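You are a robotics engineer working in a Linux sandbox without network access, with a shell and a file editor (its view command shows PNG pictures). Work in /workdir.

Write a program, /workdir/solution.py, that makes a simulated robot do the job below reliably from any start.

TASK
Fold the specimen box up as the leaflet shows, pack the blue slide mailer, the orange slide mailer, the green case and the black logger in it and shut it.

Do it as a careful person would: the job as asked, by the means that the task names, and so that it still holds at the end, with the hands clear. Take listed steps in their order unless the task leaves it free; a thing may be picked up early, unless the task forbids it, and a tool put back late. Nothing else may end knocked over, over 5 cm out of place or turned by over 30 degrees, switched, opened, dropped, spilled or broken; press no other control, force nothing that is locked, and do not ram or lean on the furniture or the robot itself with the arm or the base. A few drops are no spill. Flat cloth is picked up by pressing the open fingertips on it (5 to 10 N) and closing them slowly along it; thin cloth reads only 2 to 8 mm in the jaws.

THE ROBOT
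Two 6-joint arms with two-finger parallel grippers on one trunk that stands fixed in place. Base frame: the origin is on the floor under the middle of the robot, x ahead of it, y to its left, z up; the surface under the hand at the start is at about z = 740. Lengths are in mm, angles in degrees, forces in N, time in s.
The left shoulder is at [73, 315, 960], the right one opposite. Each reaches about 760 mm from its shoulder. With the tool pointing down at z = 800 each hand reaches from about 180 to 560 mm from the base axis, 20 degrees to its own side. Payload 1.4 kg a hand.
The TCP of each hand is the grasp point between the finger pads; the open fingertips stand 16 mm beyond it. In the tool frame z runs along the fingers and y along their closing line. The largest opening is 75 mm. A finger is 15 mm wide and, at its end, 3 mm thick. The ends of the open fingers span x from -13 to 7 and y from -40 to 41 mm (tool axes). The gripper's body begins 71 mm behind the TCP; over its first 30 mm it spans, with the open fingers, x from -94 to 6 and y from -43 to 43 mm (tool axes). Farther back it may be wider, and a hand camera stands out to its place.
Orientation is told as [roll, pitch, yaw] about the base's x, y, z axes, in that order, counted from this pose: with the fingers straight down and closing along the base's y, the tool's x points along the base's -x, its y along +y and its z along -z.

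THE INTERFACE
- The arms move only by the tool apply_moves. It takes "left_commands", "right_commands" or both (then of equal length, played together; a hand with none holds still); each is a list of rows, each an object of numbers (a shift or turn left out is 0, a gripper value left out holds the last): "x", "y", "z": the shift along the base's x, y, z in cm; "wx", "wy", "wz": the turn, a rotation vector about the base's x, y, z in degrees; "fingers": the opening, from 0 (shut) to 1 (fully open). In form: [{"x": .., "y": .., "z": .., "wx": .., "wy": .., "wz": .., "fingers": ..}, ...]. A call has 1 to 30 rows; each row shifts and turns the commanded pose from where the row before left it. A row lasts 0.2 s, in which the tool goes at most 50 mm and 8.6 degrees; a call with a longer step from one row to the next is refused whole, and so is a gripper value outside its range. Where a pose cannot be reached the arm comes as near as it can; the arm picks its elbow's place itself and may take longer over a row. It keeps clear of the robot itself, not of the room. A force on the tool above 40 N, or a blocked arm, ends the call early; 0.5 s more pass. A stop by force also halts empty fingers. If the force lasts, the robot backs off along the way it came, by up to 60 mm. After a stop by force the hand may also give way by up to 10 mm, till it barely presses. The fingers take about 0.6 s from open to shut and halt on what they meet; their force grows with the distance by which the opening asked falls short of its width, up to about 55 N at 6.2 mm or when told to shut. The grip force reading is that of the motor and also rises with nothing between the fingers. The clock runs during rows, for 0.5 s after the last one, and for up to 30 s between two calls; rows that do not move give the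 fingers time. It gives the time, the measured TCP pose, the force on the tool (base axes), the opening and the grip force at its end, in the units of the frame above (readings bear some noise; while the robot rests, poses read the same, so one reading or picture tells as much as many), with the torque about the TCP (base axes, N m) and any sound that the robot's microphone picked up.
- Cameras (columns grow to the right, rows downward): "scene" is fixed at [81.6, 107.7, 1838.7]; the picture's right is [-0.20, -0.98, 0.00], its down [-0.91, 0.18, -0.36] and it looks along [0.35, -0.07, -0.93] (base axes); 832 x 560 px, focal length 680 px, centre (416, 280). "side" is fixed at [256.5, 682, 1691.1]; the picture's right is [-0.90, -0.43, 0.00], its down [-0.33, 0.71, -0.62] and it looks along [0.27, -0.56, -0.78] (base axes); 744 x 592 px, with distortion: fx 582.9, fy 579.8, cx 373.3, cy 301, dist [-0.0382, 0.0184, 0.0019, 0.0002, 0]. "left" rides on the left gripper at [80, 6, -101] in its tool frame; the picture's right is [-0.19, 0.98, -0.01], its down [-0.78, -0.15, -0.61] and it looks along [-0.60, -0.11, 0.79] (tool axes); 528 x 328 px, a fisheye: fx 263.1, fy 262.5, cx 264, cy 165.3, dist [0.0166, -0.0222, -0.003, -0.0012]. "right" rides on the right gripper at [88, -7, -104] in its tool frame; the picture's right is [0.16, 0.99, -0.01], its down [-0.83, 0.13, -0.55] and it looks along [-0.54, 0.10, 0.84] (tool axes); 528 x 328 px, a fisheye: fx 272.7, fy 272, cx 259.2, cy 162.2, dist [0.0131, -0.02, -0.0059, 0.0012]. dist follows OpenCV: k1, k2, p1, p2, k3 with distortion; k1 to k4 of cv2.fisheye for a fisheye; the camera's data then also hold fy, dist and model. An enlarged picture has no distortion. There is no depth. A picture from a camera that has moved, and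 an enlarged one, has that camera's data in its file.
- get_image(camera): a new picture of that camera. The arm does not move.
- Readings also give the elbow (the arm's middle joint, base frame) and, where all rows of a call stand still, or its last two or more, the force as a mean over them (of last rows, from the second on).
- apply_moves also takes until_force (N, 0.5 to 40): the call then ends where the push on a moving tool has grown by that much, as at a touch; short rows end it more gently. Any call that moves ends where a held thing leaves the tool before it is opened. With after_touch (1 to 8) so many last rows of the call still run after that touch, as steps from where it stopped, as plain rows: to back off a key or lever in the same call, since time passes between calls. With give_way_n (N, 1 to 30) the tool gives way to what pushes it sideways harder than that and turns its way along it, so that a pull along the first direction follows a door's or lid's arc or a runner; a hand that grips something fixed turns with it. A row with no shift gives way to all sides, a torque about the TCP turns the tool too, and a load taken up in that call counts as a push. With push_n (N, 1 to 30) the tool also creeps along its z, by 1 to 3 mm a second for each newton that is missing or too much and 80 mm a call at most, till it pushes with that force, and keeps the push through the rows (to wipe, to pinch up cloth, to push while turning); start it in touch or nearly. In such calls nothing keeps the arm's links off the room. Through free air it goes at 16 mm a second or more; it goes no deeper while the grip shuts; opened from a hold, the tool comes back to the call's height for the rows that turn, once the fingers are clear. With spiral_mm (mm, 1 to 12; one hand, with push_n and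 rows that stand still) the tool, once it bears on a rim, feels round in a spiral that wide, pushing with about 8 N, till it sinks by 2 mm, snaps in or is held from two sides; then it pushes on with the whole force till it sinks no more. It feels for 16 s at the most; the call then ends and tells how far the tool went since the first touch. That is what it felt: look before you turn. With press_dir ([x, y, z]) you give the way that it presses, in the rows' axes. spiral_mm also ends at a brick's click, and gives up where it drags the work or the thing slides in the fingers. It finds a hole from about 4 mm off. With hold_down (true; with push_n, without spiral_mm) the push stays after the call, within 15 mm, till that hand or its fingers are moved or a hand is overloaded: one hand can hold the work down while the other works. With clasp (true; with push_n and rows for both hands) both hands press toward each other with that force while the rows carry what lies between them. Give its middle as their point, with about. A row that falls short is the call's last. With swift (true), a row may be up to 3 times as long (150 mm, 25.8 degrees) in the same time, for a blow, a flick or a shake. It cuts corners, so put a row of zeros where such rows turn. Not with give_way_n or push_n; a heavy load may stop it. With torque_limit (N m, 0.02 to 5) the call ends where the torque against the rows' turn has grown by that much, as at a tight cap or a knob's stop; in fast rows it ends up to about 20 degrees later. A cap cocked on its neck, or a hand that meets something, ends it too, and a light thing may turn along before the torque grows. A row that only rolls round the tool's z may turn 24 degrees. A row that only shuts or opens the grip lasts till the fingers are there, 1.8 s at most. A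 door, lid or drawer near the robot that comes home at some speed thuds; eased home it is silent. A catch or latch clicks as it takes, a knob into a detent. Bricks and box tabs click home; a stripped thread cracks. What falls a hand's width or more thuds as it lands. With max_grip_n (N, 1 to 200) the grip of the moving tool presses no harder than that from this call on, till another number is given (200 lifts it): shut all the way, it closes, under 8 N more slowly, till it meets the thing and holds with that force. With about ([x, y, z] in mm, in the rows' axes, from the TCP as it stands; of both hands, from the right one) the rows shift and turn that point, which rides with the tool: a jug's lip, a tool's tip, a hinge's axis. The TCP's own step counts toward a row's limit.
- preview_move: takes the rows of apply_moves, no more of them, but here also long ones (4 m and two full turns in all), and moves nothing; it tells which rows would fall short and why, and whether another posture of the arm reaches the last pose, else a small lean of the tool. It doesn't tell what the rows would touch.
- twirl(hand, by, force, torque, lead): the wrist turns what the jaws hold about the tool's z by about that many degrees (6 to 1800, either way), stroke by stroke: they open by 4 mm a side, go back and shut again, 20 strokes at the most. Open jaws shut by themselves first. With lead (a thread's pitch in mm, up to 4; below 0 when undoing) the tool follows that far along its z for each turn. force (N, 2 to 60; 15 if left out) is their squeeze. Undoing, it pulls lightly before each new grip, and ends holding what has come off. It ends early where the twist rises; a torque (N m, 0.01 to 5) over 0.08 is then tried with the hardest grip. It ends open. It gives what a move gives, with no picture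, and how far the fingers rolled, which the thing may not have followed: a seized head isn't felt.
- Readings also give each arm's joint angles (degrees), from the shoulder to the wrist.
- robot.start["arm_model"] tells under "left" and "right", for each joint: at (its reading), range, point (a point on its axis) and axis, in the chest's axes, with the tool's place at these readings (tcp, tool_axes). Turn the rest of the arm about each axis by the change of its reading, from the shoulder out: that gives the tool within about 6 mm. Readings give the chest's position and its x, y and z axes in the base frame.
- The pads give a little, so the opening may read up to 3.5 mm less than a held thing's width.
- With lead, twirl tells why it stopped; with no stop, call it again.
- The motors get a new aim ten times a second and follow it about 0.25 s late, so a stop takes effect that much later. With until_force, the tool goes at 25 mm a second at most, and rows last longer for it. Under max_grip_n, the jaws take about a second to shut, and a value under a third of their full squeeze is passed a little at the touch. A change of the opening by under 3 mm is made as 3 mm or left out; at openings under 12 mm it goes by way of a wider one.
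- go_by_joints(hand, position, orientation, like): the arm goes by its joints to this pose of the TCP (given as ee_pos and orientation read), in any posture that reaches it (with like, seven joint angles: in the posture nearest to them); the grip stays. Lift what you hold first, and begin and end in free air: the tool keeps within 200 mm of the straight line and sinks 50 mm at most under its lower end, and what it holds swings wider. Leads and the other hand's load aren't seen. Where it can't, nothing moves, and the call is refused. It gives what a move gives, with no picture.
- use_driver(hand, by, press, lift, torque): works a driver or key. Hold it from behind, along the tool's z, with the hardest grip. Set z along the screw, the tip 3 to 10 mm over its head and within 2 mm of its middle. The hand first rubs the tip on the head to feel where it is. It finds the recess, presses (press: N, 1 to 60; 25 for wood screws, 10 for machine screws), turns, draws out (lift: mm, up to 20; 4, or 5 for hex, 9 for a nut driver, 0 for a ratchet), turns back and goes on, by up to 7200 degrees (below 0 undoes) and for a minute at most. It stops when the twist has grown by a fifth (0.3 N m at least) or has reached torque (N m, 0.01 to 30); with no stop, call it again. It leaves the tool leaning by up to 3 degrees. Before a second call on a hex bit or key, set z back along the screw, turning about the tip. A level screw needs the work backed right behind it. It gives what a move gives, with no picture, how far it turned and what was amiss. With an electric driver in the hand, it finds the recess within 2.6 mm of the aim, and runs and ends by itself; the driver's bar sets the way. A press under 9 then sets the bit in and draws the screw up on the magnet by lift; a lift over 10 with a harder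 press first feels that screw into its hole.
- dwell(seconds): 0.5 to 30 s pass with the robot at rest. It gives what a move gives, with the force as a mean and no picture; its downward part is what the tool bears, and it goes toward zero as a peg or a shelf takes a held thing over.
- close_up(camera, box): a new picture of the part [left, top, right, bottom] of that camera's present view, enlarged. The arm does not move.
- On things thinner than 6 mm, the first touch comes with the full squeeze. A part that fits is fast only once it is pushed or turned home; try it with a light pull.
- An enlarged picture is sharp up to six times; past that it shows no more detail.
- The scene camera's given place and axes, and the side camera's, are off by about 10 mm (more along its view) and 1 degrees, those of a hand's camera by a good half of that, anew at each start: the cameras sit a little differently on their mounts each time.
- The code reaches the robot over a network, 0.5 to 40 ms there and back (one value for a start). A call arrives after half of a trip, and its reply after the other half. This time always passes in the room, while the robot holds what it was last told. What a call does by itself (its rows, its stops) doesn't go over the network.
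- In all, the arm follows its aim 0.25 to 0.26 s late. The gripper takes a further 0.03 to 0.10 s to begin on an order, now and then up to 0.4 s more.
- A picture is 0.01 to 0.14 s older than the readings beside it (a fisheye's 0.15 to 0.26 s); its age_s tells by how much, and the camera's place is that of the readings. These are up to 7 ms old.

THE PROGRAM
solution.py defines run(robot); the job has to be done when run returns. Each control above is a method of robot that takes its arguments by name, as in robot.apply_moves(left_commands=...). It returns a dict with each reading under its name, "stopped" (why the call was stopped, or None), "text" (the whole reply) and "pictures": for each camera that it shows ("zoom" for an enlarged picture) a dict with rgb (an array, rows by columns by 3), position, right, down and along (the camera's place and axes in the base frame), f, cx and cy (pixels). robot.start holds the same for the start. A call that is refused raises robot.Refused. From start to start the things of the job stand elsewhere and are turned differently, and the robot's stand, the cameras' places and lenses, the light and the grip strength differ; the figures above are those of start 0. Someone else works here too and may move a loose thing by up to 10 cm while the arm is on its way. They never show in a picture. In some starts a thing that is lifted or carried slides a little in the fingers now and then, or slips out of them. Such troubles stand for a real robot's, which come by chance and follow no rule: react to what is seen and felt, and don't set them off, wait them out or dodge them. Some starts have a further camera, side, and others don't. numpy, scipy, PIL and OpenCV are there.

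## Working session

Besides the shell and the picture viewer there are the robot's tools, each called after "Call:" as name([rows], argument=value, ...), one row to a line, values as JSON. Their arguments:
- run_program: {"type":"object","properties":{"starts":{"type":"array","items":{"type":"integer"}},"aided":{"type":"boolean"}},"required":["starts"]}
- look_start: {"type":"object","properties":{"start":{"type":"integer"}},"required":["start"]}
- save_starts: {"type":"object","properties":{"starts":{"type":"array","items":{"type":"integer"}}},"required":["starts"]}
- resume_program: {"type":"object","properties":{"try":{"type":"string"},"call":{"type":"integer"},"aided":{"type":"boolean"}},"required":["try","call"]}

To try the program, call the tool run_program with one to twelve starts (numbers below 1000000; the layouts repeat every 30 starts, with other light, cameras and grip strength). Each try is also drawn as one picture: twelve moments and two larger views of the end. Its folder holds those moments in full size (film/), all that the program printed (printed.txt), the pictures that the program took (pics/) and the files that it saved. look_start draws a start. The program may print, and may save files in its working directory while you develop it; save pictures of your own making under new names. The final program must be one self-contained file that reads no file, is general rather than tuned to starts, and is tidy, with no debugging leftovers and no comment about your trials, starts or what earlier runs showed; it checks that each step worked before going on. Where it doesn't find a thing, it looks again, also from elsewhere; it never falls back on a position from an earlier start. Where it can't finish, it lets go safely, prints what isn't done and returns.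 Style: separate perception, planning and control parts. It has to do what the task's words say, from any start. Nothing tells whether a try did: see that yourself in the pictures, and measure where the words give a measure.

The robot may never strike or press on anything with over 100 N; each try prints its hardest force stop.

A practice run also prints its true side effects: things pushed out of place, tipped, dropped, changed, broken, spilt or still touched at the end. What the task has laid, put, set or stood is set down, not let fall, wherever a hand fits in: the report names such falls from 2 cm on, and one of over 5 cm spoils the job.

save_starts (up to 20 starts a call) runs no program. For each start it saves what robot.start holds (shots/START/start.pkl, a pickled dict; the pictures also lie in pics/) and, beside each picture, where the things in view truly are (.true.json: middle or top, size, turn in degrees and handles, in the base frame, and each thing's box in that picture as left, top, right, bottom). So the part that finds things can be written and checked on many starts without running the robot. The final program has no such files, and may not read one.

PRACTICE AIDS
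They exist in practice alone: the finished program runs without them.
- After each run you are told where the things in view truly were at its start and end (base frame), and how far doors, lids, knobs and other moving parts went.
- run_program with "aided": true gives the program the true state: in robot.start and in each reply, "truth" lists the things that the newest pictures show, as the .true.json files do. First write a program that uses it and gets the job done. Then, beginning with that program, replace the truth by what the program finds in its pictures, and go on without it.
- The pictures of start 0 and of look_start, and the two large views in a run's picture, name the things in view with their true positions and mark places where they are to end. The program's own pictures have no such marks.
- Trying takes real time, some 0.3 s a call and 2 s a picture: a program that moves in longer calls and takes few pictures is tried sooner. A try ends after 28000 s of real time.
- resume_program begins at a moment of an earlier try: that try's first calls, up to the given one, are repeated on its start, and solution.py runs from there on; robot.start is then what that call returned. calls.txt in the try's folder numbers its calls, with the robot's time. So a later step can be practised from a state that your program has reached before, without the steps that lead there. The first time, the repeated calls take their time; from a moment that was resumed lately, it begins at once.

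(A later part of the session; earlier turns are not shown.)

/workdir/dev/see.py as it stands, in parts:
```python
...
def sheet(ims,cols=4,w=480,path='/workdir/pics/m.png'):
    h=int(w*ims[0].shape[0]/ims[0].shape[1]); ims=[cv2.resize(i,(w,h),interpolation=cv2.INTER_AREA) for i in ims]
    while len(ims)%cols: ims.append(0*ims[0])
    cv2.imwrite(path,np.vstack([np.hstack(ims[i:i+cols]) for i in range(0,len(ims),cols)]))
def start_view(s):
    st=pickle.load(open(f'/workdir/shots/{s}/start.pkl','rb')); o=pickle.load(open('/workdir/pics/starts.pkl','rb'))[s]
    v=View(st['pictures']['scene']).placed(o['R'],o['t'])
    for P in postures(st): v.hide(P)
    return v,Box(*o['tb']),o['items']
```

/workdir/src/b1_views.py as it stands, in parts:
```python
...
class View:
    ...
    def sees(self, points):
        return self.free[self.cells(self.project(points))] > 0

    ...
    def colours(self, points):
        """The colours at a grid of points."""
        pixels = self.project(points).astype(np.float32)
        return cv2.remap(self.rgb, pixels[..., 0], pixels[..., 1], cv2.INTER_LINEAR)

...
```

```bash
cd /workdir && cat src/g_folding.py
```

```text
# ======================================================================================
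# The job: folding
# ======================================================================================



class Folder:
    """Folds the box. `lid` and `front` name the hands on those sides of it."""

    def __init__(self, hands, eyes, lid):
        self.hands, self.arms, self.room, self.eyes = hands, hands.arms, hands.room, eyes
        self.lid, self.front = lid, HANDS[lid == 'left']
        self.home = Box(np.diag([1.0, SIDE[lid], 1.0]), vec(395, 0, self.room.table + CARD))

    def pressing(self, hand, point, lean=25):
        """Fingertips on the card at a flat point, the hand leaning to its own end of the box."""
        end = V if hand == self.lid else -V
        return self.room.box.aim(point + CARD * W, leaning(-W, end, lean), end)

    def drag(self, goal):
        """Both hands press on the flat blank and slide it toward a pose."""
        hands, box = self.hands, self.room.box
        spots = {self.front: vec(10, -110, CARD), self.lid: vec(10, 200, CARD)}
        for hand, spot in spots.items():
            hands.travel(hand, touching(hand, box.point(spot) + 45 * W), 0)
        self.arms.move({hand: [touching(hand, box.point(spot) + 6 * W), touching(hand, box.point(spot), -8 * W)]
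                        for hand, spot in spots.items()}, speed=60)
        turn, shift = wrap(heading(goal.R[:, 0]) - heading(box.R[:, 0])), goal.t - box.t
        paths = {}
        for hand, spot in spots.items():
            points = np.array([box.moved(k * shift, k * turn * W).point(spot) for k in np.linspace(0, 1, 9)])
            paths[hand] = [touching(hand, b, 3 * unit(b - a) - 8 * W) for a, b in zip(points, points[1:])]
        self.arms.move(paths, speed=60, rest=2)
        hands.lift_off(*HANDS)
        self.room.box = goal

    def raise_blank(self):
        """Holds the far side wall down and tips the rest up by its near edge, till the near wall can be pinched."""
        hands, box, hand = self.hands, self.room.box, self.lid
        hands.press(self.front, self.pressing(self.front, vec(124, 0, 0), 35), 20)

        def opening_at(angle):
            return np.interp(angle, (25, 55), (FULL_OPENING, 30))

        def pad_at(angle, overlap=0.0, push=0.0, lift=0.0, gap=0.0):
            edge = box.tipped('far side', angle).point(vec(-142.3, 5, -CARD), 'near side')
            lean = np.interp(angle, (5, 40), (20, 30))
            R = tool_axes(box.way(leaning(leaning(-W, -U, 6), V, lean)), box.way(V))
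            at = TIP + vec(6, -np.sign(R[:, 1] @ box.way(U)) * opening_at(angle) / 2, 0)
            return Aim.of(edge + overlap * R[:, 2] - gap * box.way(U), R, at, box.way(vec(push, 0, lift)))

        hands.travel(hand, pad_at(0, -50, gap=14), FULL_OPENING)
        self.arms.move({hand: [pad_at(0, -5, gap=14), pad_at(0, 1, 0, -2.5, gap=14), pad_at(0, 1, 2, -2.5), pad_at(0, 1, 7, -2)]}, speed=40)
        angles = np.r_[steps(0, 20, 2), steps(20, 59, 3)]
        path = [pad_at(a, np.interp(a, (25, 55), (1, 25)), np.interp(a, (10, 20, 30), (6, 4.5, 3.5)),
                       np.interp(a, (0, 10, 25, 45), (0, 1.3, 0.8, -1.2))) for a in angles]
        for part in (slice(0, 14), slice(14, 99)):
            self.arms.move({hand: path[part]}, {hand: opening_at(angles[part])})
            self.eyes.note('lift')
        shut = path[-1].shifted(-15 * box.way(U))
        self.arms.move({hand: [path[-1].blend(shut, k) for k in steps(0, 1, 0.25)]}, {hand: 30 * steps(1, 0, 0.25)}, rest=3)
        self.arms.wait(15)
        self.room.box, hands.grips[hand] = propped(box, self.arms.where(hand))
        self.eyes.note('pinched')

    def fold_near_wall(self):
        hands, box = self.hands, self.room.box
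        tipped, bent = box.angles['far side'], box.angles['near side']
        rest = springs_back_to(tipped, 15)
        hands.carry([box.tipped('far side', a).folded({'near side': bent + tipped - a}) for a in steps(tipped, rest, 4)])
        hands.lift_off(self.front)
        hands.park(self.front)
        flat = box.tipped('far side', 0).folded({'far side': rest})
        hands.carry([flat.rolled(-a).folded({'near side': bent + tipped - a}) for a in steps(rest, 0, 4)])
        self.centre(22)
        self.eyes.note('down')
        hands.fold({'near side': 149})
        self.eyes.note('over')
        hands.crease('near side', 149, 30)
        self.centre()
        self.eyes.note('near')

    def centre(self, turn=0.0, ahead=0.0):
        """Slides the held box to the working pose; `turn` brings the lid toward the robot."""
        pose = self.home.moved(ahead * U, turn * SIDE[self.lid] * W)
        self.hands.slide(pose.R, pose.t)

    def fold_far_wall(self):
        hands = self.hands
        self.eyes.see()
        hands.pinch(self.front, wall_grip('far side', -1, 24, depth=20), self.room.box.folded({'far side': 88}))
        hands.release(self.lid)
        hands.park(self.lid)
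        self.centre()
        self.eyes.note('far pinched')
        hands.fold({'far side': 149})
        self.eyes.note('over')
        hands.crease('far side', 149, 30)
        hands.release(self.front, standoff=35)
        self.eyes.note('far')

    def fold_ears(self, end):
        hands = self.hands
        worker, holder, v = (self.front, self.lid, 200) if end == 'front' else (self.lid, self.front, -165)
        hands.press(holder, self.pressing(holder, v * V, 25), 10)
        for side in ('near', 'far'):
            name = f'{side} {end} ear'
            self.eyes.see()
            hands.pinch(worker, ear_grip(name, 8), self.room.box.folded({name: 15, side + ' side': 87}), opening=65, standoff=35)
            hands.crease(name, 158, 14)
            hands.release(worker, 20, 35)
            self.eyes.note('ear done')
        hands.lift_off(holder)

    def raise_front(self):
        """Lifts the front end by the near wall, so that the inner wall can be pinched, and stands the front up."""
        hands = self.hands
        hands.park(self.front)
        self.eyes.see()
        hands.pinch(self.lid, wall_grip('near side', 1, 22, v=35, depth=26), self.room.box.folded({'near side': 87}), opening=45)
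        self.centre()
        flat = self.room.box
        hands.carry([flat.tipped('back', a) for a in steps(0, 20, 4)])
        self.eyes.note('pitched')
        hands.pinch(self.front, Grip('inner', vec(15, -165, 0), V, -U), self.room.box.folded({'front': 28}))
        self.eyes.note('inner pinched')
        hands.carry([flat.tipped('back', a).folded({'front': 48 - a}) for a in steps(20, 0, 4)])
        hands.fold({'front': 90})
        self.eyes.note('front up')
        hands.crease('front', 90, 8)
        hands.release(self.front, 40, 45)
        hands.release(self.lid)

    def roll_front(self):
        """One finger rolls the inner wall over the ears while the other backs the front wall; then they squeeze."""
        hands, hand = self.hands, self.front
        self.eyes.see()
        hands.press(self.lid, self.pressing(self.lid, 55 * V, 42), 20)
        box = self.room.box

        def straddle(front, rolled, gap=0.0, extra=0.0):
            ridge = min(0.82 * rolled, 97)
            state = box.folded({'front': front, 'ridge': ridge, 'inner': rolled - ridge})
            inward = state.way(W, 'inner')
            point = state.point(vec(0, np.interp(rolled, (0, 90), (-172, -180)), -CARD), 'inner') - gap * inward
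            R = tool_axes(box.way(leaning(-W, -V, np.interp(rolled, (70, 140), (25, 2)))), box.way(-U))
            across = R[:, 1] @ box.way(V)
            backing = np.interp(rolled, (90, 115), (-89, -83))
            opening = 56 if rolled < 90 else (box.local(point)[1] - backing) / abs(across)
            at = TIP + np.sign(across) * (opening / 2 + np.interp(rolled, (60, 90), (3, 0))) * V
            push = np.interp(rolled, (0, 15, 90), (0 if gap else 1, 4, 6)) * inward
            if rolled > 75:
                push = box.way(vec(0, np.interp(rolled, (95, 115), (1.5, 3)), -np.interp(rolled, (95, 125), (6, 8)) - extra))
            return Aim.of(point, R, at, push), opening

        def play(moves):
            self.arms.move({hand: [aim for aim, _ in moves]}, {hand: [opening for _, opening in moves]}, speed=50)

        rest = box.angles['front']
        behind = straddle(rest, 0, 18)[0]
        outside = behind.shifted(-35 * box.way(V))
        hands.travel(hand, outside.shifted(40 * W), 56)
        self.arms.move({hand: [outside, behind]})
        play([straddle(a, 0) for a in steps(rest, 90, 6)] + [straddle(90, a) for a in steps(0, 112, 7)])
        extra = 0.0
        for rolled in (124, 134, 144, 154):
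            play([straddle(90, rolled, extra=extra)])
            extra += self.arms.insist(hand, -W, 10 - extra)
            self.eyes.note(f'rolling {extra}', box.point(-60 * V), 110)
        self.room.box = box = box.folded({'front': 90, 'ridge': 90, 'inner': 90})
        grip = Grip('front', vec(0, -81.55 - 12, 3.4), V, -U)
        start, opening = self.arms.aim(hand), self.arms.arm[hand].opening
        self.arms.move({hand: [start.blend(grip.on(box), k) for k in steps(0, 1, 0.15)]},
                       {hand: 10 + (opening - 10) * steps(1, 0, 0.15)})
        hands.grips[hand] = grip

    def lock_front(self):
        """Squeezes the double wall flat and leans the hand, so that its inner pad drives the tabs into the slots."""
        hands, arms, hand, box = self.hands, self.arms, self.front, self.room.box
        grip = hands.grips[hand]._replace(point=vec(0, -81.55 - 15, 3.4))
        clicks = arms.clicks
        for attempt in range(4):
            arms.grip(hand, 0, rest=5, max_grip_n=200)
            if arms.width(hand) > 9.5:
                arms.wait(15)
            self.eyes.note('squeezed', box.point(-60 * V), 110)
            arms.grip(hand, 14, rest=3)
            arms.move({hand: [grip.on(box)]})
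            arms.grip(hand, 0, rest=7, max_grip_n=22 + 5 * attempt)
            arms.move({hand: [grip._replace(along=leaning(V, W, lean)).on(box, -5 * W) for lean in (8, 15, 22)]}, turning=20, rest=3)
            self.eyes.note('leaned', box.point(-60 * V), 110)
            arms.move({hand: [grip.on(box)]})
            if arms.clicks > clicks:
                break
        arms.grip(hand, 45, max_grip_n=200)
        hands.release(hand, 45, 60)
        self.room.box = box.folded({'near side': 90, 'far side': 90})
        hands.lift_off(self.lid)
        hands.park(self.lid)
        self.eyes.see()
        hands.press(hand, self.room.box.aim(vec(0, -75.5, 53), -W, -U), 28)
        arms.wait(2)
        self.eyes.note('pressed', box.point(-60 * V), 110)
        hands.lift_off(hand)

    def raise_back(self):
        """Stands the tray on its back wall, which the table holds flat, and sets it down again with the lid raised."""
        hands, hand = self.hands, self.lid
        hands.park(self.front)
        self.eyes.see()
        hands.pinch(hand, Grip('front', FRONT_GRIP.point + 20 * U, leaning(V, -U, 15), -U), opening=45, standoff=45)
        self.centre()
        flat, grip = self.room.box, hands.grips[hand]

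        def standing(angle, force):
            box = flat.moved(U * angle / 4).tipped('back', angle)
            aim = grip.on(box)
            return aim.pushing(-force * W, (box.point(125 * V, 'back') - aim.p) @ aim.R)

        rest = springs_back_to(90, 20)
        self.arms.move({hand: [standing(a, 0.12 * a) for a in steps(0, 88, 6)]})
        self.room.box = flat.tipped('back', 88)
        self.eyes.note('standing', flat.point(100 * V), 200)
        self.arms.wait(20)
        self.arms.move({hand: [standing(a, np.interp(a, (rest, 88), (0, 10))) for a in steps(88, 0, 6)]})
        self.room.box = flat.folded({'back': rest})
        hands.release(hand, 45, 55)
        hands.park(hand)
        self.eyes.note('lid raised', flat.point(100 * V), 200)
        self.eyes.see()
        hands.pinch(self.front, FRONT_GRIP, opening=45, standoff=45)

    def crease_wing(self, side):
        """The holding hand turns the tray so that the other can follow the wing all the way."""
        hands, name = self.hands, side + ' wing'
        self.centre(*{'near': (5, 15), 'far': (24, 0)}[side])
        self.eyes.see()
        hands.pinch(self.lid, wing_grip(name), self.room.box.folded({name: 50}), standoff=45)
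        self.eyes.note('wing pinched', self.room.box.point(150 * V + 80 * W))
        hands.fold({name: 156})
        self.eyes.note('wing', self.room.box.point(150 * V + 80 * W))
        hands.crease(name, 156, 30)
        hands.release(self.lid, 30, 50)
        self.eyes.note('wing done', self.room.box.point(150 * V + 80 * W))

    def crease_flap(self):
        """With the flap between the fingers, gives the lid's crease and the flap's their first bend."""
        hands = self.hands
        self.centre(-15, 20)
        self.eyes.see()
        box = self.room.box
        hands.pinch(self.lid, FLAP_GRIP, opening=60, standoff=40)
        back = box.angles['back']
        hands.fold({'back': back + 2, 'lid': 98 - back, 'flap': 3})
        self.eyes.note('lid', self.room.box.point(150 * V + 80 * W))
        self.arms.wait(5)
        lid = springs_back_to(98 - back, 5)
        hands.fold({'back': back - 6, 'lid': lid - 4, 'flap': 20})
        hands.fold({'flap': 92})
        self.eyes.note('flap', self.room.box.point(150 * V + 80 * W))
        hands.fold({'back': back, 'lid': lid, 'flap': springs_back_to(92)})
        hands.release(self.lid, 30, 60)
        hands.park(self.lid)
        self.centre()
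        hands.release(self.front, 35, 50)
        self.eyes.note('flap done', self.room.box.point(150 * V + 80 * W))

    def lower_lid(self):
        """One hand stops the tray; the other pushes the back wall up with one finger and the lid over with the other."""
        hands, arms, hand = self.hands, self.arms, self.lid
        self.eyes.see()
        box = self.room.box
        steady = box.aim(vec(0, -85, 42), leaning(-W, -V, 42), -U)
        hands.travel(self.front, steady.backed(40), 0)
        arms.move({self.front: [steady]}, speed=50)
        back, lid = box.angles['back'], max(box.angles['lid'], 10)
        start, opening = behind_lid(box.folded({'lid': lid}), 12, 0)
        hands.travel(hand, start.backed(120), opening)
        arms.move({hand: [start.backed(10)]}, speed=70)
        stages = np.array([(back, lid, 12, 0), (90, lid, 12, 6), (90, 48, 45, 4), (90, 62, 62, 3), (88, 66, 62, 0)])
        for a, b in zip(stages, stages[1:]):
            states = a + (b - a) * steps(0, 1, 0.2)[:, None]
            moves = [behind_lid(box.folded({'back': back, 'lid': lid}), *rest) for back, lid, *rest in states]
            arms.move({hand: [aim for aim, _ in moves], self.front: [steady.pushing(-V * aim.force) for aim, _ in moves]},
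                      {hand: [opening for _, opening in moves]}, speed=40)
            self.room.box = box.folded({'back': b[0], 'lid': b[1]})
            self.eyes.note('lowering', box.point(80 * W))
        arms.move({self.front: [steady, steady.shifted(box.way(vec(0, -50, 20)))]})

    def tuck_flap(self):
        """A finger pushes the flap's edge in over the front wall and guides it while the other hand lowers the lid."""
        hands, arms, hand = self.hands, self.arms, self.front
        self.eyes.see()
        box = self.room.box
        edge = box.local(box.point(328 * V, 'flap'))

        def guide(v, height, push=0.0, lift=0.0):
            return box.aim(vec(0, v, height), leaning(-W, -V, 14), -U, force=vec(0, push, lift))

        def both(*moves):
            behind = [behind_lid(box.folded({'back': 90, 'lid': lid}), 68, aim.force @ box.way(V), down) for aim, lid, down in moves]
            arms.move({hand: [aim for aim, _, _ in moves], self.lid: [aim for aim, _ in behind]},
                      {self.lid: [opening for _, opening in behind]}, speed=30)

        low = edge[2] - 18
        hands.travel(hand, guide(edge[1] - 30, low), 0)
        both((guide(edge[1] - 2, low), 62, 1), (guide(-80, (low + 58) / 2 - 5, 3), 65, 2), (guide(-68, 59, 3), 70, 3))
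        self.eyes.note('flap in', box.point(60 * W))
        for down in (6, 9, 12, 15, 18):
            both((guide(-68, 59, 3, 0.25 * down - 1), 80, down))
            arms.settle(hand, most=4, tolerance=4)
            self.eyes.note(f'tucking {arms.arm[hand].extra.round(1)}', box.point(60 * W))
            if arms.where(self.lid).point()[2] < arms.aim(self.lid).point()[2] + 3:
                break
        arms.relax(hand)
        both((guide(-100, 62), 84, 6))
        self.eyes.note('free', box.point(60 * W))
        top = guide(-50, 53)
        arms.move({hand: [guide(-100, 105), guide(-50, 105), top.pushing(-4 * W), top.pushing(-12 * W)]}, speed=50)
        self.room.box = box.folded({'back': 90, 'lid': 90, 'flap': 90})
        self.eyes.note('shut', box.point(60 * W))
        arms.move({self.lid: [arms.aim(self.lid).backed(130)]})
        self.eyes.note('held', box.point(60 * W))
        arms.wait(20)
        hands.lift_off(hand, height=110)
        self.eyes.note('off', box.point(60 * W))
        arms.wait(10)
        self.eyes.note('later', box.point(60 * W))
```

```bash
cd /workdir && cat dev/harness.py dev/see.py dev/collect.py dev/lib.py; cat solution.py; cat dev/o dev/m
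```

```text
"""practice harness: truth as eyes, state keeping for resume, compact log"""
from lib import *
import pickle, sys, glob, traceback
TRUE={'front':'front wall','ridge':'wall top','inner':'inner wall','back':'back wall','lid':'lid','flap':'lid flap'}
def truename(n,mirror):
    if n in TRUE: return TRUE[n]
    s,r=n.split(' ',1); return ('right' if (s=='far')!=mirror else 'left')+' '+{'wing':'lid wing'}.get(r,r)
SHORT=lambda n:''.join(w[0] for w in n.split()) if ' ' in n else n
class Spy:
    """counts calls, keeps truth"""
    def __init__(s,robot,n=0): s.r=robot; s.start=robot.start; s.n=n; s.truth=robot.start.get('truth'); s.Refused=robot.Refused; s.pics=0
    def __getattr__(s,name):
        def f(**k):
            r=getattr(s.r,name)(**k); s.n+=1
            if r.get('truth'): s.truth=r['truth']
            if r.get('pictures'): s.pics+=1
            snd=[l[:200] for l in r['text'].split('\n') if l.strip() and not l.startswith(('left','right','chest','clock'))] if name in('apply_moves','dwell') else 0
            if snd: print(f'   [{s.n}]',snd)
            return r
        return f
class TruthEyes:
    def __init__(s,spy,arms,room,cams): s.spy,s.arms,s.room,s.cams=spy,arms,room,cams; s.shots=('side',)
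    def things(s): return {t['name'].replace('specimen box ',''):t for t in s.spy.truth}
    def angles(s):
        T=s.things(); m=np.linalg.det(s.room.box.R)<0
        A={n:T[truename(n,m)]['now'] for n in PANELS if n!='base' and truename(n,m) in T}
        t=T.get('specimen box')
        if 'back' not in A and 'lid' in A and t and t['tilt']<3:
            b=Box(rot(t['yaw']*W),vec(*t['centre'])); c=b.local(vec(*T['lid']['centre']))
            g=np.arange(-10,110,0.5); A['back']=g[np.argmin([np.linalg.norm(b.local(b.folded({'back':a,'lid':A['lid']}).point(209*V,'lid'))[1:]-c[1:]) for a in g])]
        return A
    def see(s):
        T=s.things(); b=s.room.box; t=T['specimen box']; d=np.linalg.det(b.R)
        if t['tilt']<4:
            R=rot(t['yaw']*W)@np.diag([np.sign(d),1,1]); b=Box(R,vec(*t['centre'][:2],s.room.table+1.5),b.angles)
        s.room.box=b.folded(s.angles())
    def snap(s,P=None,half=150,cams=None):
        for cam in cams or s.shots:
            if cam in HANDS: s.spy.get_image(camera=cam); continue
            c=s.cams[cam]; d=(s.room.box.t+30*W if P is None else P)-c['position']; z=d@c['along']
            u,v=c['f']*(d@c['right'])/z+c['cx'],c['f']*(d@c['down'])/z+c['cy']; a=half*c['f']/z; H,Wd=c['rgb'].shape[:2]
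            s.spy.close_up(camera=cam,box=[int(x) for x in(max(0,u-a*1.4),max(0,v-a),min(Wd,u+a*1.4),min(H,v+a))])
    def note(s,tag,P=None,half=170,snap=True):
        if snap: s.snap(P,half)
        t=s.things().get('specimen box',{}); o=f"[{s.spy.n}|{s.arms.reply['clock']:.0f}s|p{s.spy.pics}] {tag}: box{t.get('centre')} y{t.get('yaw')} t{t.get('tilt')} "
        o+=' '.join(f'{SHORT(n)}={a:.0f}' for n,a in s.angles().items())
        for h in HANDS:
            a=s.arms.aim(h)
            if a.p[2]<1000 and abs(a.p[1])<380 : o+=f" |{h[0]} e{(s.arms.where(h).point()-a.point()).round()} F{s.arms.force(h).round()} g{s.arms.width(h)}/{s.arms.reply[h+'_grasp_force']:.0f}"
        print(o.replace('.0,',',').replace('.0]',']').replace('. ',' ').replace('.]',']').replace('  ',' ').replace('  ',' '))
OFFS={'right':np.array([0.59,-0.29,0.81,-1.11,2.07,2.]),'left':np.array([1.09,-2.57,4.51,-5.41,1.02,1.15])}
def begin(robot,resume=None):
    sys.stdout=open('out.txt','w',buffering=1)
    spy=Spy(robot); arms=Arms(spy); room=Room(); room.table=739.7; hands=Hands(arms,room)
    eyes=TruthEyes(spy,arms,room,pickle.load(open('/workdir/shots/0/start.pkl','rb'))['pictures']); f=Folder(hands,eyes,'left'); f.hist={}
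    if resume:
        H=pickle.load(open(glob.glob(f'/workdir/runs/{resume}_*/hist.pkl')[0],'rb')); f.hist={k:v for k,v in H.items() if k<=robot.start['clock']+0.3}
        st=pickle.loads(f.hist[max(f.hist)]); spy.n=st['n']; room.__dict__.update(st['room']); hands.grips=st['grips']
        for h in HANDS: arms.arm[h].__dict__.update(st[h])
    else:
        for h in HANDS: arms.arm[h].offsets=OFFS[h]; arms.arm[h].rebase(robot.start)
        room.table=739.7; room.box=Box(rot(-6.85*W),vec(473,-13,741.2))
    def mark(tag):
        f.hist[arms.reply['clock']]=pickle.dumps(dict(n=spy.n,room=room.__dict__,grips=hands.grips,**{h:arms.arm[h].__dict__ for h in HANDS}))
        pickle.dump(f.hist,open('hist.pkl','wb')); print(f'== {tag}: call {spy.n}')
    f.mark=mark; return f
def do(f,*steps):
    try:
        for s in steps:
            f.mark('before '+s); eval(s,globals(),{'f':f})
        f.mark('end')
    except Exception: traceback.print_exc(limit=-4,file=sys.stdout); f.eyes.note('failed')
def canon(f,cx=400,y=0,n=3):
    goal=f.home
    for i in range(n):
        b=f.room.box
        if np.linalg.norm(b.t-goal.t)<10 and abs(heading(b.R[:,0]))<3: break
        f.drag(goal); f.eyes.see(); f.eyes.note('dragged',snap=False)
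from lib import *
import pickle,time,json
def load(s,run='044'): return pickle.load(open(f'/workdir/runs/{run}_start{s}/log.pkl','rb'))
def postures(last,offs=None): return [Posture(h,inverse(h,*read_pose(last,h))[0]+(offs[h] if offs else 0),last[h+'_grip_width']) for h in HANDS]
def view_of(e):
    v=View(list(e['reply']['pictures'].values())[0])
    for P in postures(e['last']): v.hide(P)
    return v
def true_box(truth):
    b=[t for t in truth if t['name']=='specimen box'][0]; c=vec(*b['centre']); yaw=b['yaw']
    ys=[wrap(heading(vec(*t['centre'])-c)-(90 if t['name'].endswith(('lid','flap')) else -90)-yaw) for t in truth if t['name'].endswith(('lid','flap','inner wall'))]
    return Box(rot((yaw+(np.mean(ys) if ys else 0))*W),c)
def overlay(v,box=None,e=None,agree=None):
    im=np.clip(v.rgb[...,::-1],0,255).astype(np.uint8).copy(); im[v.free==0]=im[v.free==0]*0.6+np.array([90,0,0])
    if box is not None:
        e=e or Edges(box,v)
        for k,p in enumerate(v.project(e.points(box))): cv2.circle(im,(int(p[0]*8),int(p[1]*8)),8,(0,255,0) if agree is None or agree[k]>.3 else (0,0,255),-1,cv2.LINE_AA,3)
    return im
def sheet(ims,cols=4,w=480,path='/workdir/pics/m.png'):
    h=int(w*ims[0].shape[0]/ims[0].shape[1]); ims=[cv2.resize(i,(w,h),interpolation=cv2.INTER_AREA) for i in ims]
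    while len(ims)%cols: ims.append(0*ims[0])
    cv2.imwrite(path,np.vstack([np.hstack(ims[i:i+cols]) for i in range(0,len(ims),cols)]))
def start_view(s):
    st=pickle.load(open(f'/workdir/shots/{s}/start.pkl','rb')); o=pickle.load(open('/workdir/pics/starts.pkl','rb'))[s]
    v=View(st['pictures']['scene']).placed(o['R'],o['t'])
    for P in postures(st): v.hide(P)
    return v,Box(*o['tb']),o['items']
from lib import *
import pickle, sys, time
def look_poses(hand,T,table):
    inward=unit((shoulder(hand)-T)*vec(1,1,0)); s=SIDE[hand]; out=[]
    for la,lean,ca,h,pull in [(0,5,0,170,60),(0,15,45,60,0),(0,25,90,80,0),(0,50,95,150,0),(-70,35,20,70,40),(-60,30,-70,70,40),(0,25,-80,70,0),(0,50,-95,150,0),(60,50,-50,130,60),(60,25,-40,60,100),(70,40,0,70,0),(50,25,50,60,120)]:
        R=tool_axes(leaning(-W,rot(-s*la*W)@inward,lean),rot(-s*ca*W)@inward); ax=R@vec(-.57,0,.82)
        for k in (0,1,-1,2,-2,3,-3,4,-4,-5,-6,-7):
            tip=T+(pull+25*k)*inward-min(h/max(-ax[2],.1),130)*ax; tip[2]=table+h; tip[0]=min(tip[0],470)
            a=Aim.of(tip,R); q,r=inverse(hand,a.p,a.R); P=Posture(hand,q,75)
            if r>10 and P.gap_to_plate()>30 and P.gap_to_level(table)>45: out.append(a); break
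    return out
def run(robot):
    t0=time.time()
    arms=Arms(robot); room=Room(); room.table=750; hands=Hands(arms,room); arms.resync()
    log=[]
    def pic(cam,**k):
        r=arms.call('close_up' if k else 'get_image',camera=cam,**k); log.append(dict(cam=cam,zoom=k,reply=r,last=arms.reply,lead={h:arms.arm[h].lead.copy() for h in HANDS})); return r
    hands.park(*HANDS)
    r=pic('scene'); b=[t for t in r['truth'] if t['name']=='specimen box'][0]; T=vec(*b['centre']); M=T+rot(b['yaw']*W)@V*68
    c=r['pictures']['scene']; d=M-c['position']; z=d@c['along']; u,v=c['f']*(d@c['right'])/z+c['cx'],c['f']*(d@c['down'])/z+c['cy']; a=310*c['f']/z; H,Wd=c['rgb'].shape[:2]
    pic('scene',box=[int(x) for x in(max(0,u-a),max(0,v-a),min(Wd,u+a),min(H,v+a))])
    for h in HANDS:
        for a in look_poses(h,(T+M)/2,T[2]):
            try: hands.travel(h,a,75)
            except Trouble as e: print(e); continue
            arms.wait(.5); pic(h)
        hands.park(h)
    pickle.dump(log,open('log.pkl','wb')); print('real',t0,time.time()-t0,len(log),list(log[0]['reply'].keys()))
if __name__=='__main__':
    import json
    for s in range(30):
        b=json.load(open(f'/workdir/shots/{s}/pics/000_scene.true.json'))['things'][0]; T=vec(*b['centre'])
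        st=pickle.load(open(f'/workdir/shots/{s}/start.pkl','rb'))
        print(s,[len(look_poses(h,T,T[2])) for h in HANDS],st['chest position'],st['left_ee_pos'],st['right_ee_pos'],st['pictures']['scene']['position'])
"""loads all src parts into one namespace"""
import glob
for _f in sorted(glob.glob('/workdir/src/*.py')): exec(compile(open(_f).read(),_f,'exec'),globals())
np.set_printoptions(precision=1,suppress=True,linewidth=200)
import sys; sys.path.insert(0,'/workdir/dev')
from collect import run
#!/bin/bash
cat $(ls -d /workdir/runs/${1:-}* | tail -1)/out.txt | sed -E "s/ [a-z]+=-?[01]\b//g" | sed -E 's/ (front|ridge|inner|fs|ns|ffe|nfe|fbe|nbe)=(8[89]|9[01])\b//g' | sed 's/  */ /g; s/\[ /[/g; s/-0\b/0/g' | grep -v '^ *~*\^*$'
#!/bin/bash
# m run cols width n1 n2 ... : montage of the n-th pictures of a run (as counted by the harness)
d=$(ls -d /workdir/runs/$1_* | head -1); c=$2; w=$3; shift 3; all=($(ls $d/pics/*.png | grep -v /000_)); f=""
if [ $# -eq 0 ]; then f=${all[@]}; else for n in "$@"; do f="$f ${all[$((n-1))]}"; done; fi
rm -f /workdir/pics/m.png; python3 /workdir/dev/mont.py /workdir/pics/m.png $c $w $f
```

```bash
cd /workdir && cat dev/t13.py dev/t14.py dev/t15.py dev/t16.py dev/dry.py dev/d1.py
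```

```text
from see import *
import sys
np.set_printoptions(precision=2)
C=pickle.load(open('/workdir/pics/cal.pkl','rb'))
def gravity(h,q):
    c=forward(h,q); P=c.points
    ms=[((P[1]+P[2])/2,1.45,1),((P[2]+P[3])/2,1.0,2),((P[3]+P[4])/2,.47,3),(P[4],.4,4),(c.p+c.R@vec(-30,0,-85),.65,5)]
    return np.array([sum(cross(x-P[j],-m*9.81*W)@c.axes[j] for x,m,k in ms if k>=j)/1000 for j in range(6)])
def solve(c,sag=np.zeros(6),play=np.zeros(6),free=0):
    b=Box(*c['b']); D=[d for d in c['D'] if d['agree']>.75]
    for d in D: d['g']=gravity(d['h'],d['q'])
    def res(x):
        B=b.moved(x[:3],x[3]*W); G=B.R@b.R.T; o=[]
        for d in D:
            y=x[4:].reshape(2,-1)[int(d['h']=='right')]
            ch=forward(d['h'],d['q']+y[:6]+(sag+free*y[12:18])*d['g']+(play+free*y[18:24])*d['lead']/FRICTION_LAG)
            R=G@d['R']@(rot(y[9:12])@d['mR']).T; p=B.t+G@(d['t']-b.t)-R@(d['mt']+y[6:9])
            o+=[*(p+R@TIP-ch.p-ch.R@TIP),*(3*turn_of(R@ch.R.T))]
        return np.r_[o,x[:4]/[20,20,20,1.5],x[4:]/np.tile([3]*6+[5]*3+[.5]*3+[.1,.1,.1,.3,.3,.3]+[.3]*6,2)]
    o=least_squares(res,np.zeros(52)); return o.x,o.fun[:6*len(D)].reshape(-1,6),b.moved(o.x[:3],o.x[3]*W),D
if __name__=='__main__':
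  for free in (0,1):
    X=[]
    for s,c in C.items():
        x,r,B,D=solve(c,free=free); tb=Box(*c['tb']); X+=list(x[4:].reshape(2,-1))
        print(s,'box err',B.t-tb.t,round(wrap(heading(B.R[:,0])-heading(tb.R[:,0])),2),'res',r.std(0))
    print(np.mean(X,0)); print(np.std(X,0))
from t13 import *
def pred(d,y):
    h=d['h']; ch=forward(h,d['q']+y[:6]+y[12:18]*d['g']+y[18:24]*d['lead']/FRICTION_LAG+y[33:39]*np.tanh(d['g']/.15)); P=ch.points
    p=ch.p+y[24:27]+y[27]*unit(P[2]-P[1])+y[28]*unit(P[3]-P[2])+y[29]*unit(P[4]-P[3]); T=rot(y[30:33]); return shoulder(h)+T@(p-shoulder(h)),T@ch.R
def fit(c,h,sig,mean=0):
    b=Box(*c['b']); B=Box(*c['tb']); G=B.R@b.R.T; D=[d for d in c['D'] if d['agree']>.75 and d['h']==h]; on=sig>0
    for d in D: d['g']=gravity(h,d['q'])
    def full(x): y=np.zeros(39)+mean; y[on]+=x*sig[on]; return y
    def res(x):
        y=full(x); o=[]
        for d in D:
            p1,R1=pred(d,y); R=G@d['R']@(rot(y[9:12])@d['mR']).T; p=B.t+G@(d['t']-b.t)-R@(d['mt']+y[6:9])
            o+=[*(p+R@TIP-p1-R1@TIP),*(4*turn_of(R@R1.T))]
        return np.r_[np.array(o)/.4,x]
    o=least_squares(res,np.zeros(on.sum())); ev=o.cost+.5*np.linalg.slogdet(o.jac.T@o.jac)[1]
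    return full(o.x),o.fun[:6*len(D)].reshape(-1,6)*.4,ev
def S(sag=0,play=0,shift=0,links=0,tilt=0,gplay=0): return np.r_[[1,1,1,3,3,3],[5]*3,[.5]*3,sag*vec(0,.1,.1,.3,.3,.3),[play*.2]*6,[shift*5]*3,[links*3]*3,tilt*vec(.5,.5,0),gplay*vec(0,0,0,.3,.3,.3)]
if __name__=='__main__':
  for kw in ({},dict(shift=1),dict(links=1),dict(sag=1),dict(shift=1,sag=1),dict(shift=1,sag=1,play=1),dict(shift=1,sag=1,gplay=1),dict(shift=1,sag=1,links=1),dict(shift=1,sag=1,tilt=1)):
    O=[fit(c,h,S(**kw)) for c in C.values() for h in HANDS]; Y=np.array([o[0] for o in O]); on=S(**kw)>0
    print(kw,np.vstack([o[1] for o in O]).std(0),round(np.mean([o[2] for o in O]),1)); 
    if 'shift' in kw and 'sag' in kw: print('  ',Y.mean(0)[on]); print('  ',Y.std(0)[on])
from t14 import *
for s,c in C.items():
    O=[fit(c,h,S(shift=2,sag=1,tilt=2)) for h in HANDS]
    print(s,*[np.r_[o[0][0],o[0][24:27],o[0][30:32],o[0][15:18]] for o in O])
O=[fit(c,h,S(shift=2,sag=1,tilt=2,play=1)) for c in C.values() for h in HANDS]; print(np.mean([o[2] for o in O]),np.vstack([o[1] for o in O]).std(0),np.mean([o[0][18:24] for o in O],0))
st=pickle.load(open('/workdir/shots/0/start.pkl','rb')); print(st['arm_model']['left'])
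from see import *
out={}
for s in range(30):
    st=pickle.load(open(f'/workdir/shots/{s}/start.pkl','rb')); T=json.load(open(f'/workdir/shots/{s}/pics/000_scene.true.json'))['things']; tb=true_box(T)
    for c in('side','left','right'): T+=json.load(open(f'/workdir/shots/{s}/pics/000_{c}.true.json'))['things']
    v=View(st['pictures']['scene'])
    for P in postures(st): v.hide(P)
    b=search_pose(tb,[v],36,3,4)[0]; v=v.nudged(turn_of(tb.R@b.R.T),tb.t-b.t,b.t); v=locate_camera(v,tb,1,12).views[0]
    it={t['name']:t for t in T if not t['name'].startswith('specimen')}
    out[s]=dict(R=v.R,t=v.t,tb=(tb.R,tb.t),items=it)
    print(s,[(n[:2],*map(int,t['size']),t['tilt']) for n,t in it.items()]) if s%3==0 or any(t['tilt'] for t in it.values()) or len(it)!=4 else 0
pickle.dump(out,open('/workdir/pics/starts.pkl','wb'))
from lib import *
import pickle, inspect
def start_reply(s=0):
    return pickle.load(open(f'/workdir/shots/{s}/start.pkl','rb'))
def boxblend(a,b,k):
    if a is b: return a
    w=turn_of(b.R@a.R.T); R=rot(w)
    if np.linalg.norm(w)<3: t=a.t+k*(b.t-a.t)
    else:
        ax=unit(w); d=b.t-R@a.t; dp=d-ax*(ax@d); c=np.linalg.lstsq(np.eye(3)-R,dp,rcond=1e-6)[0]; t=c+rot(k*w)@(a.t-c)+k*ax*(ax@d)
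    return Box(rot(k*w)@a.R,t,{n:a.angles[n]+k*(b.angles[n]-a.angles[n]) for n in PANELS})
CN=['upper','elbow','fore','cuff','j5','j5b','cyl','body','body','stalk','cam']+['fing','fing','crank']*2
def pair(P):
    k=np.linspace(0,1,9)[:,None]; A,B=[p.ends[:,None,0]+(p.ends[:,None,1]-p.ends[:,None,0])*k for p in (P['left'],P['right'])]
    d=np.linalg.norm(A[:,None,:,None]-B[None,:,None,:],axis=-1).min((2,3))-CAPSULE_RADIUS[:,None]-CAPSULE_RADIUS
    i,j=np.unravel_index(d.argmin(),d.shape); return CN[i]+'/'+CN[j]
class DryArms(Arms):
    """kinematic check only"""
    def __init__(s,reply):
        class R: start=reply
        super().__init__(R); s.trace=[]; s.frames=[]; s.time=0
    def call(s,c,**k): s.time+=k.get('seconds',0); return s.reply
    def where(s,h): return s.aim(h)
    def resync(s,*a): pass
    def width(s,h): return max(s.arm[h].opening,2)
    def _commands(s,aims):
        s.time+=.2
        for h,a in aims.items():
            arm=s.arm[h]; arm.q,room=inverse(h,a.p,a.R); arm.aim=a; arm.room=room
        s.trace.append({h:(a.q,a.opening,getattr(a,'room',99)) for h,a in s.arm.items()}); return aims
    def move(s,*a,**k):
        s.flush(); s.before=s.room.box; s.boxes=None
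        fr=inspect.stack(0)[1]
        if fr.function=='carry': s.boxes=fr.frame.f_locals['boxes']; k=dict(speed=1e5,turning=1e5)
        super().move(*a,**k)
    def _play(s,plan,l,o):
        rows=plan[0]
        f=[x for x in inspect.stack(0)[2:] if x.function not in('move','grip','<lambda>','<module>')]; s.time+=.8
        s.tag='<'.join(f'{x.function}:{x.lineno}' for x in f[:3]); s.hands=list(rows)
        s.trace.append({h:(a.q,a.opening,getattr(a,'room',99)) for h,a in s.arm.items()})
    def flush(s):
        T=s.trace; s.trace=[]
        if not T: return
        m={}
        def low(k,v,x=''):
            if v<m.get(k,(1e9,))[0]: m[k]=(v,x)
        for i,t in enumerate(T):
            if i%2 and i<len(T)-1: continue
            b=s.boxes[min(i,len(s.boxes)-1)] if s.boxes else boxblend(s.before,s.room.box,min(1,(i+1)/max(1,len(T)-1))); P={h:Posture(h,q,o) for h,(q,o,_) in t.items()}
            g=P['left'].gap_to_arm(P['right'])-25; low('arms',g,pair(P) if g<0 else '')
            for h in HANDS:
                if h in s.hands:
                    low(h[0]+' room',t[h][2]-9,str(t[h][0].round())); low(h[0]+' plate',P[h].gap_to_plate()-25)
                    c,r=P[h].balls(True); low(h[0]+' table',(c[:,2]-r)[r>0].min()-s.room.table-8)
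                c,r=P[h].balls(True); far=np.r_[np.ones((r>0).sum(),bool),np.tile(FINGER_SKIN[:,2]<-25,2)]
                for n in PANELS:
                    lo,hi=PANELS[n].outline.min(0),PANELS[n].outline.max(0); mid=b.point([*(lo+hi)/2,0],n)
                    be=np.abs((c-mid)@b.frame(n)[0])-vec(*(hi-lo)/2,CARD); d=np.linalg.norm(np.maximum(be,0),axis=1)+np.minimum(be.max(1),0)-r
                    low(f'{h[0]} {n}',d[far].min()-3,'body' if r[far][d[far].argmin()]>0 else 'fing')
        bad={k:v for k,v in m.items() if v[0]<0 and not(v[1]=='fing' and v[0]<-3.5 and any(k[2:]==g.panel for g in s.grips.values()))}
        s.frames.append((s.tag,T[-1],s.room.box))
        if bad: print(len(s.frames)-1,s.tag,'|',', '.join(f'{k} {v[0]:.0f} {v[1]}' for k,v in bad.items()))
class DryEyes:
    def __getattr__(s,n): return lambda *a,**k: None
def setup(cx=400,lid='left',angles={},y=0):
    room=Room(); room.table=740; s=SIDE[lid]; room.box=Box(np.diag([1.,s,1]),vec(cx,y*s,741.5)).folded(angles)
    arms=DryArms(start_reply()); arms.room=room; hands=Hands(arms,room); arms.grips=hands.grips; return Folder(hands,DryEyes(),lid)
def draw(frames,path='/workdir/pics/m.png',cols=4,S=0.62):
    ims=[]
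    for tag,t,b in frames:
        im=np.full((660,430,3),255,np.uint8)
        for k,f in enumerate((lambda P:np.stack([215-P[...,1]*S,330-(P[...,0]-130)*S],-1),lambda P:np.stack([215-P[...,1]*S,650-(P[...,2]-730)*S],-1))):
            for h,col in(('left',(200,120,0)),('right',(0,120,220))):
                P=Posture(h,*t[h][:2]); ov=im.copy()
                for e,r in list(zip(P.ends,CAPSULE_RADIUS))[2:FINGERS_FROM]: a,c=f(e).astype(int); cv2.line(ov,tuple(a),tuple(c),col,int(2*r*S))
                for g in np.split(P.fingers,2): cv2.fillConvexPoly(ov,cv2.convexHull(f(g).astype(np.int32)),(40,40,40))
                im=cv2.addWeighted(im,.6,ov,.4,0)
            for n,p in PANELS.items(): cv2.polylines(im,[f(b.point(np.c_[p.outline,np.zeros(len(p.outline))],n)).astype(np.int32)],True,(0,130,0),1,cv2.LINE_AA)
        cv2.line(im,(0,311),(430,311),(0,0,255),1); cv2.putText(im,tag,(4,12),0,.45,(0,0,0)); ims.append(im)
    while len(ims)%cols: ims.append(0*im+255)
    cv2.imwrite(path,np.vstack([np.hstack(ims[i:i+cols]) for i in range(0,len(ims),cols)]))
from dry import *
import sys,traceback
a=sys.argv[1]
A={'0':{},'1':{'near side':80,'far side':81,**{n:90 for n in PANELS if 'ear' in n.split()}},'2':{n:90 for n in PANELS if n.split()[-1] in('side','ear','front','ridge','inner')}}[a[0]]
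f=setup(395,'left',A)
try:
    if a[0]=='0': f.raise_blank(); f.fold_near_wall(); f.fold_far_wall(); f.fold_ears('front'); f.fold_ears('back')
    elif a[0]=='1': f.raise_front(); f.roll_front(); f.lock_front()
    else: f.raise_back(); f.crease_wing('near'); f.crease_wing('far'); f.crease_flap(); f.lower_lid(); f.tuck_flap()
except Trouble: traceback.print_exc(limit=-3)
f.arms.flush(); print('time',f.arms.time,len(f.arms.frames))
if len(sys.argv)>2: draw([f.arms.frames[int(i)] for i in sys.argv[2:]])
```

View /workdir/start0/pics/000_scene.png

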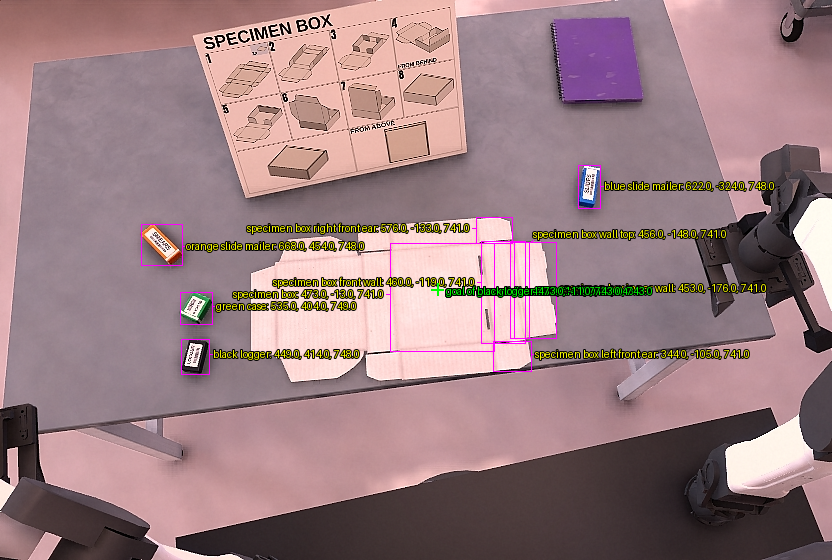

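```bash
cd /workdir/dev && cat > t17.py <<'EOF'
from see import *
import sys
ims=[]
for s in map(int,sys.argv[1:]):
    v,tb,it=start_view(s)
    X,Y=np.meshgrid(np.arange(950,80,-2.),np.arange(800,-700,-2.),indexing='ij')
    P=np.stack([X,Y,0*X+tb.t[2]],-1); im=v.colours(P)[...,::-1].clip(0,255).astype(np.uint8).copy()
    im[~v.sees(P)]//=2
    cv2.putText(im,str(s),(5,25),0,1,(0,255,255),2); ims.append(im)
sheet(ims,3,660)
EOF
python3 t17.py 0 1 2 3 4 5 6 7 8 9 10 11 12 13 14
```

```text
(no output)
```

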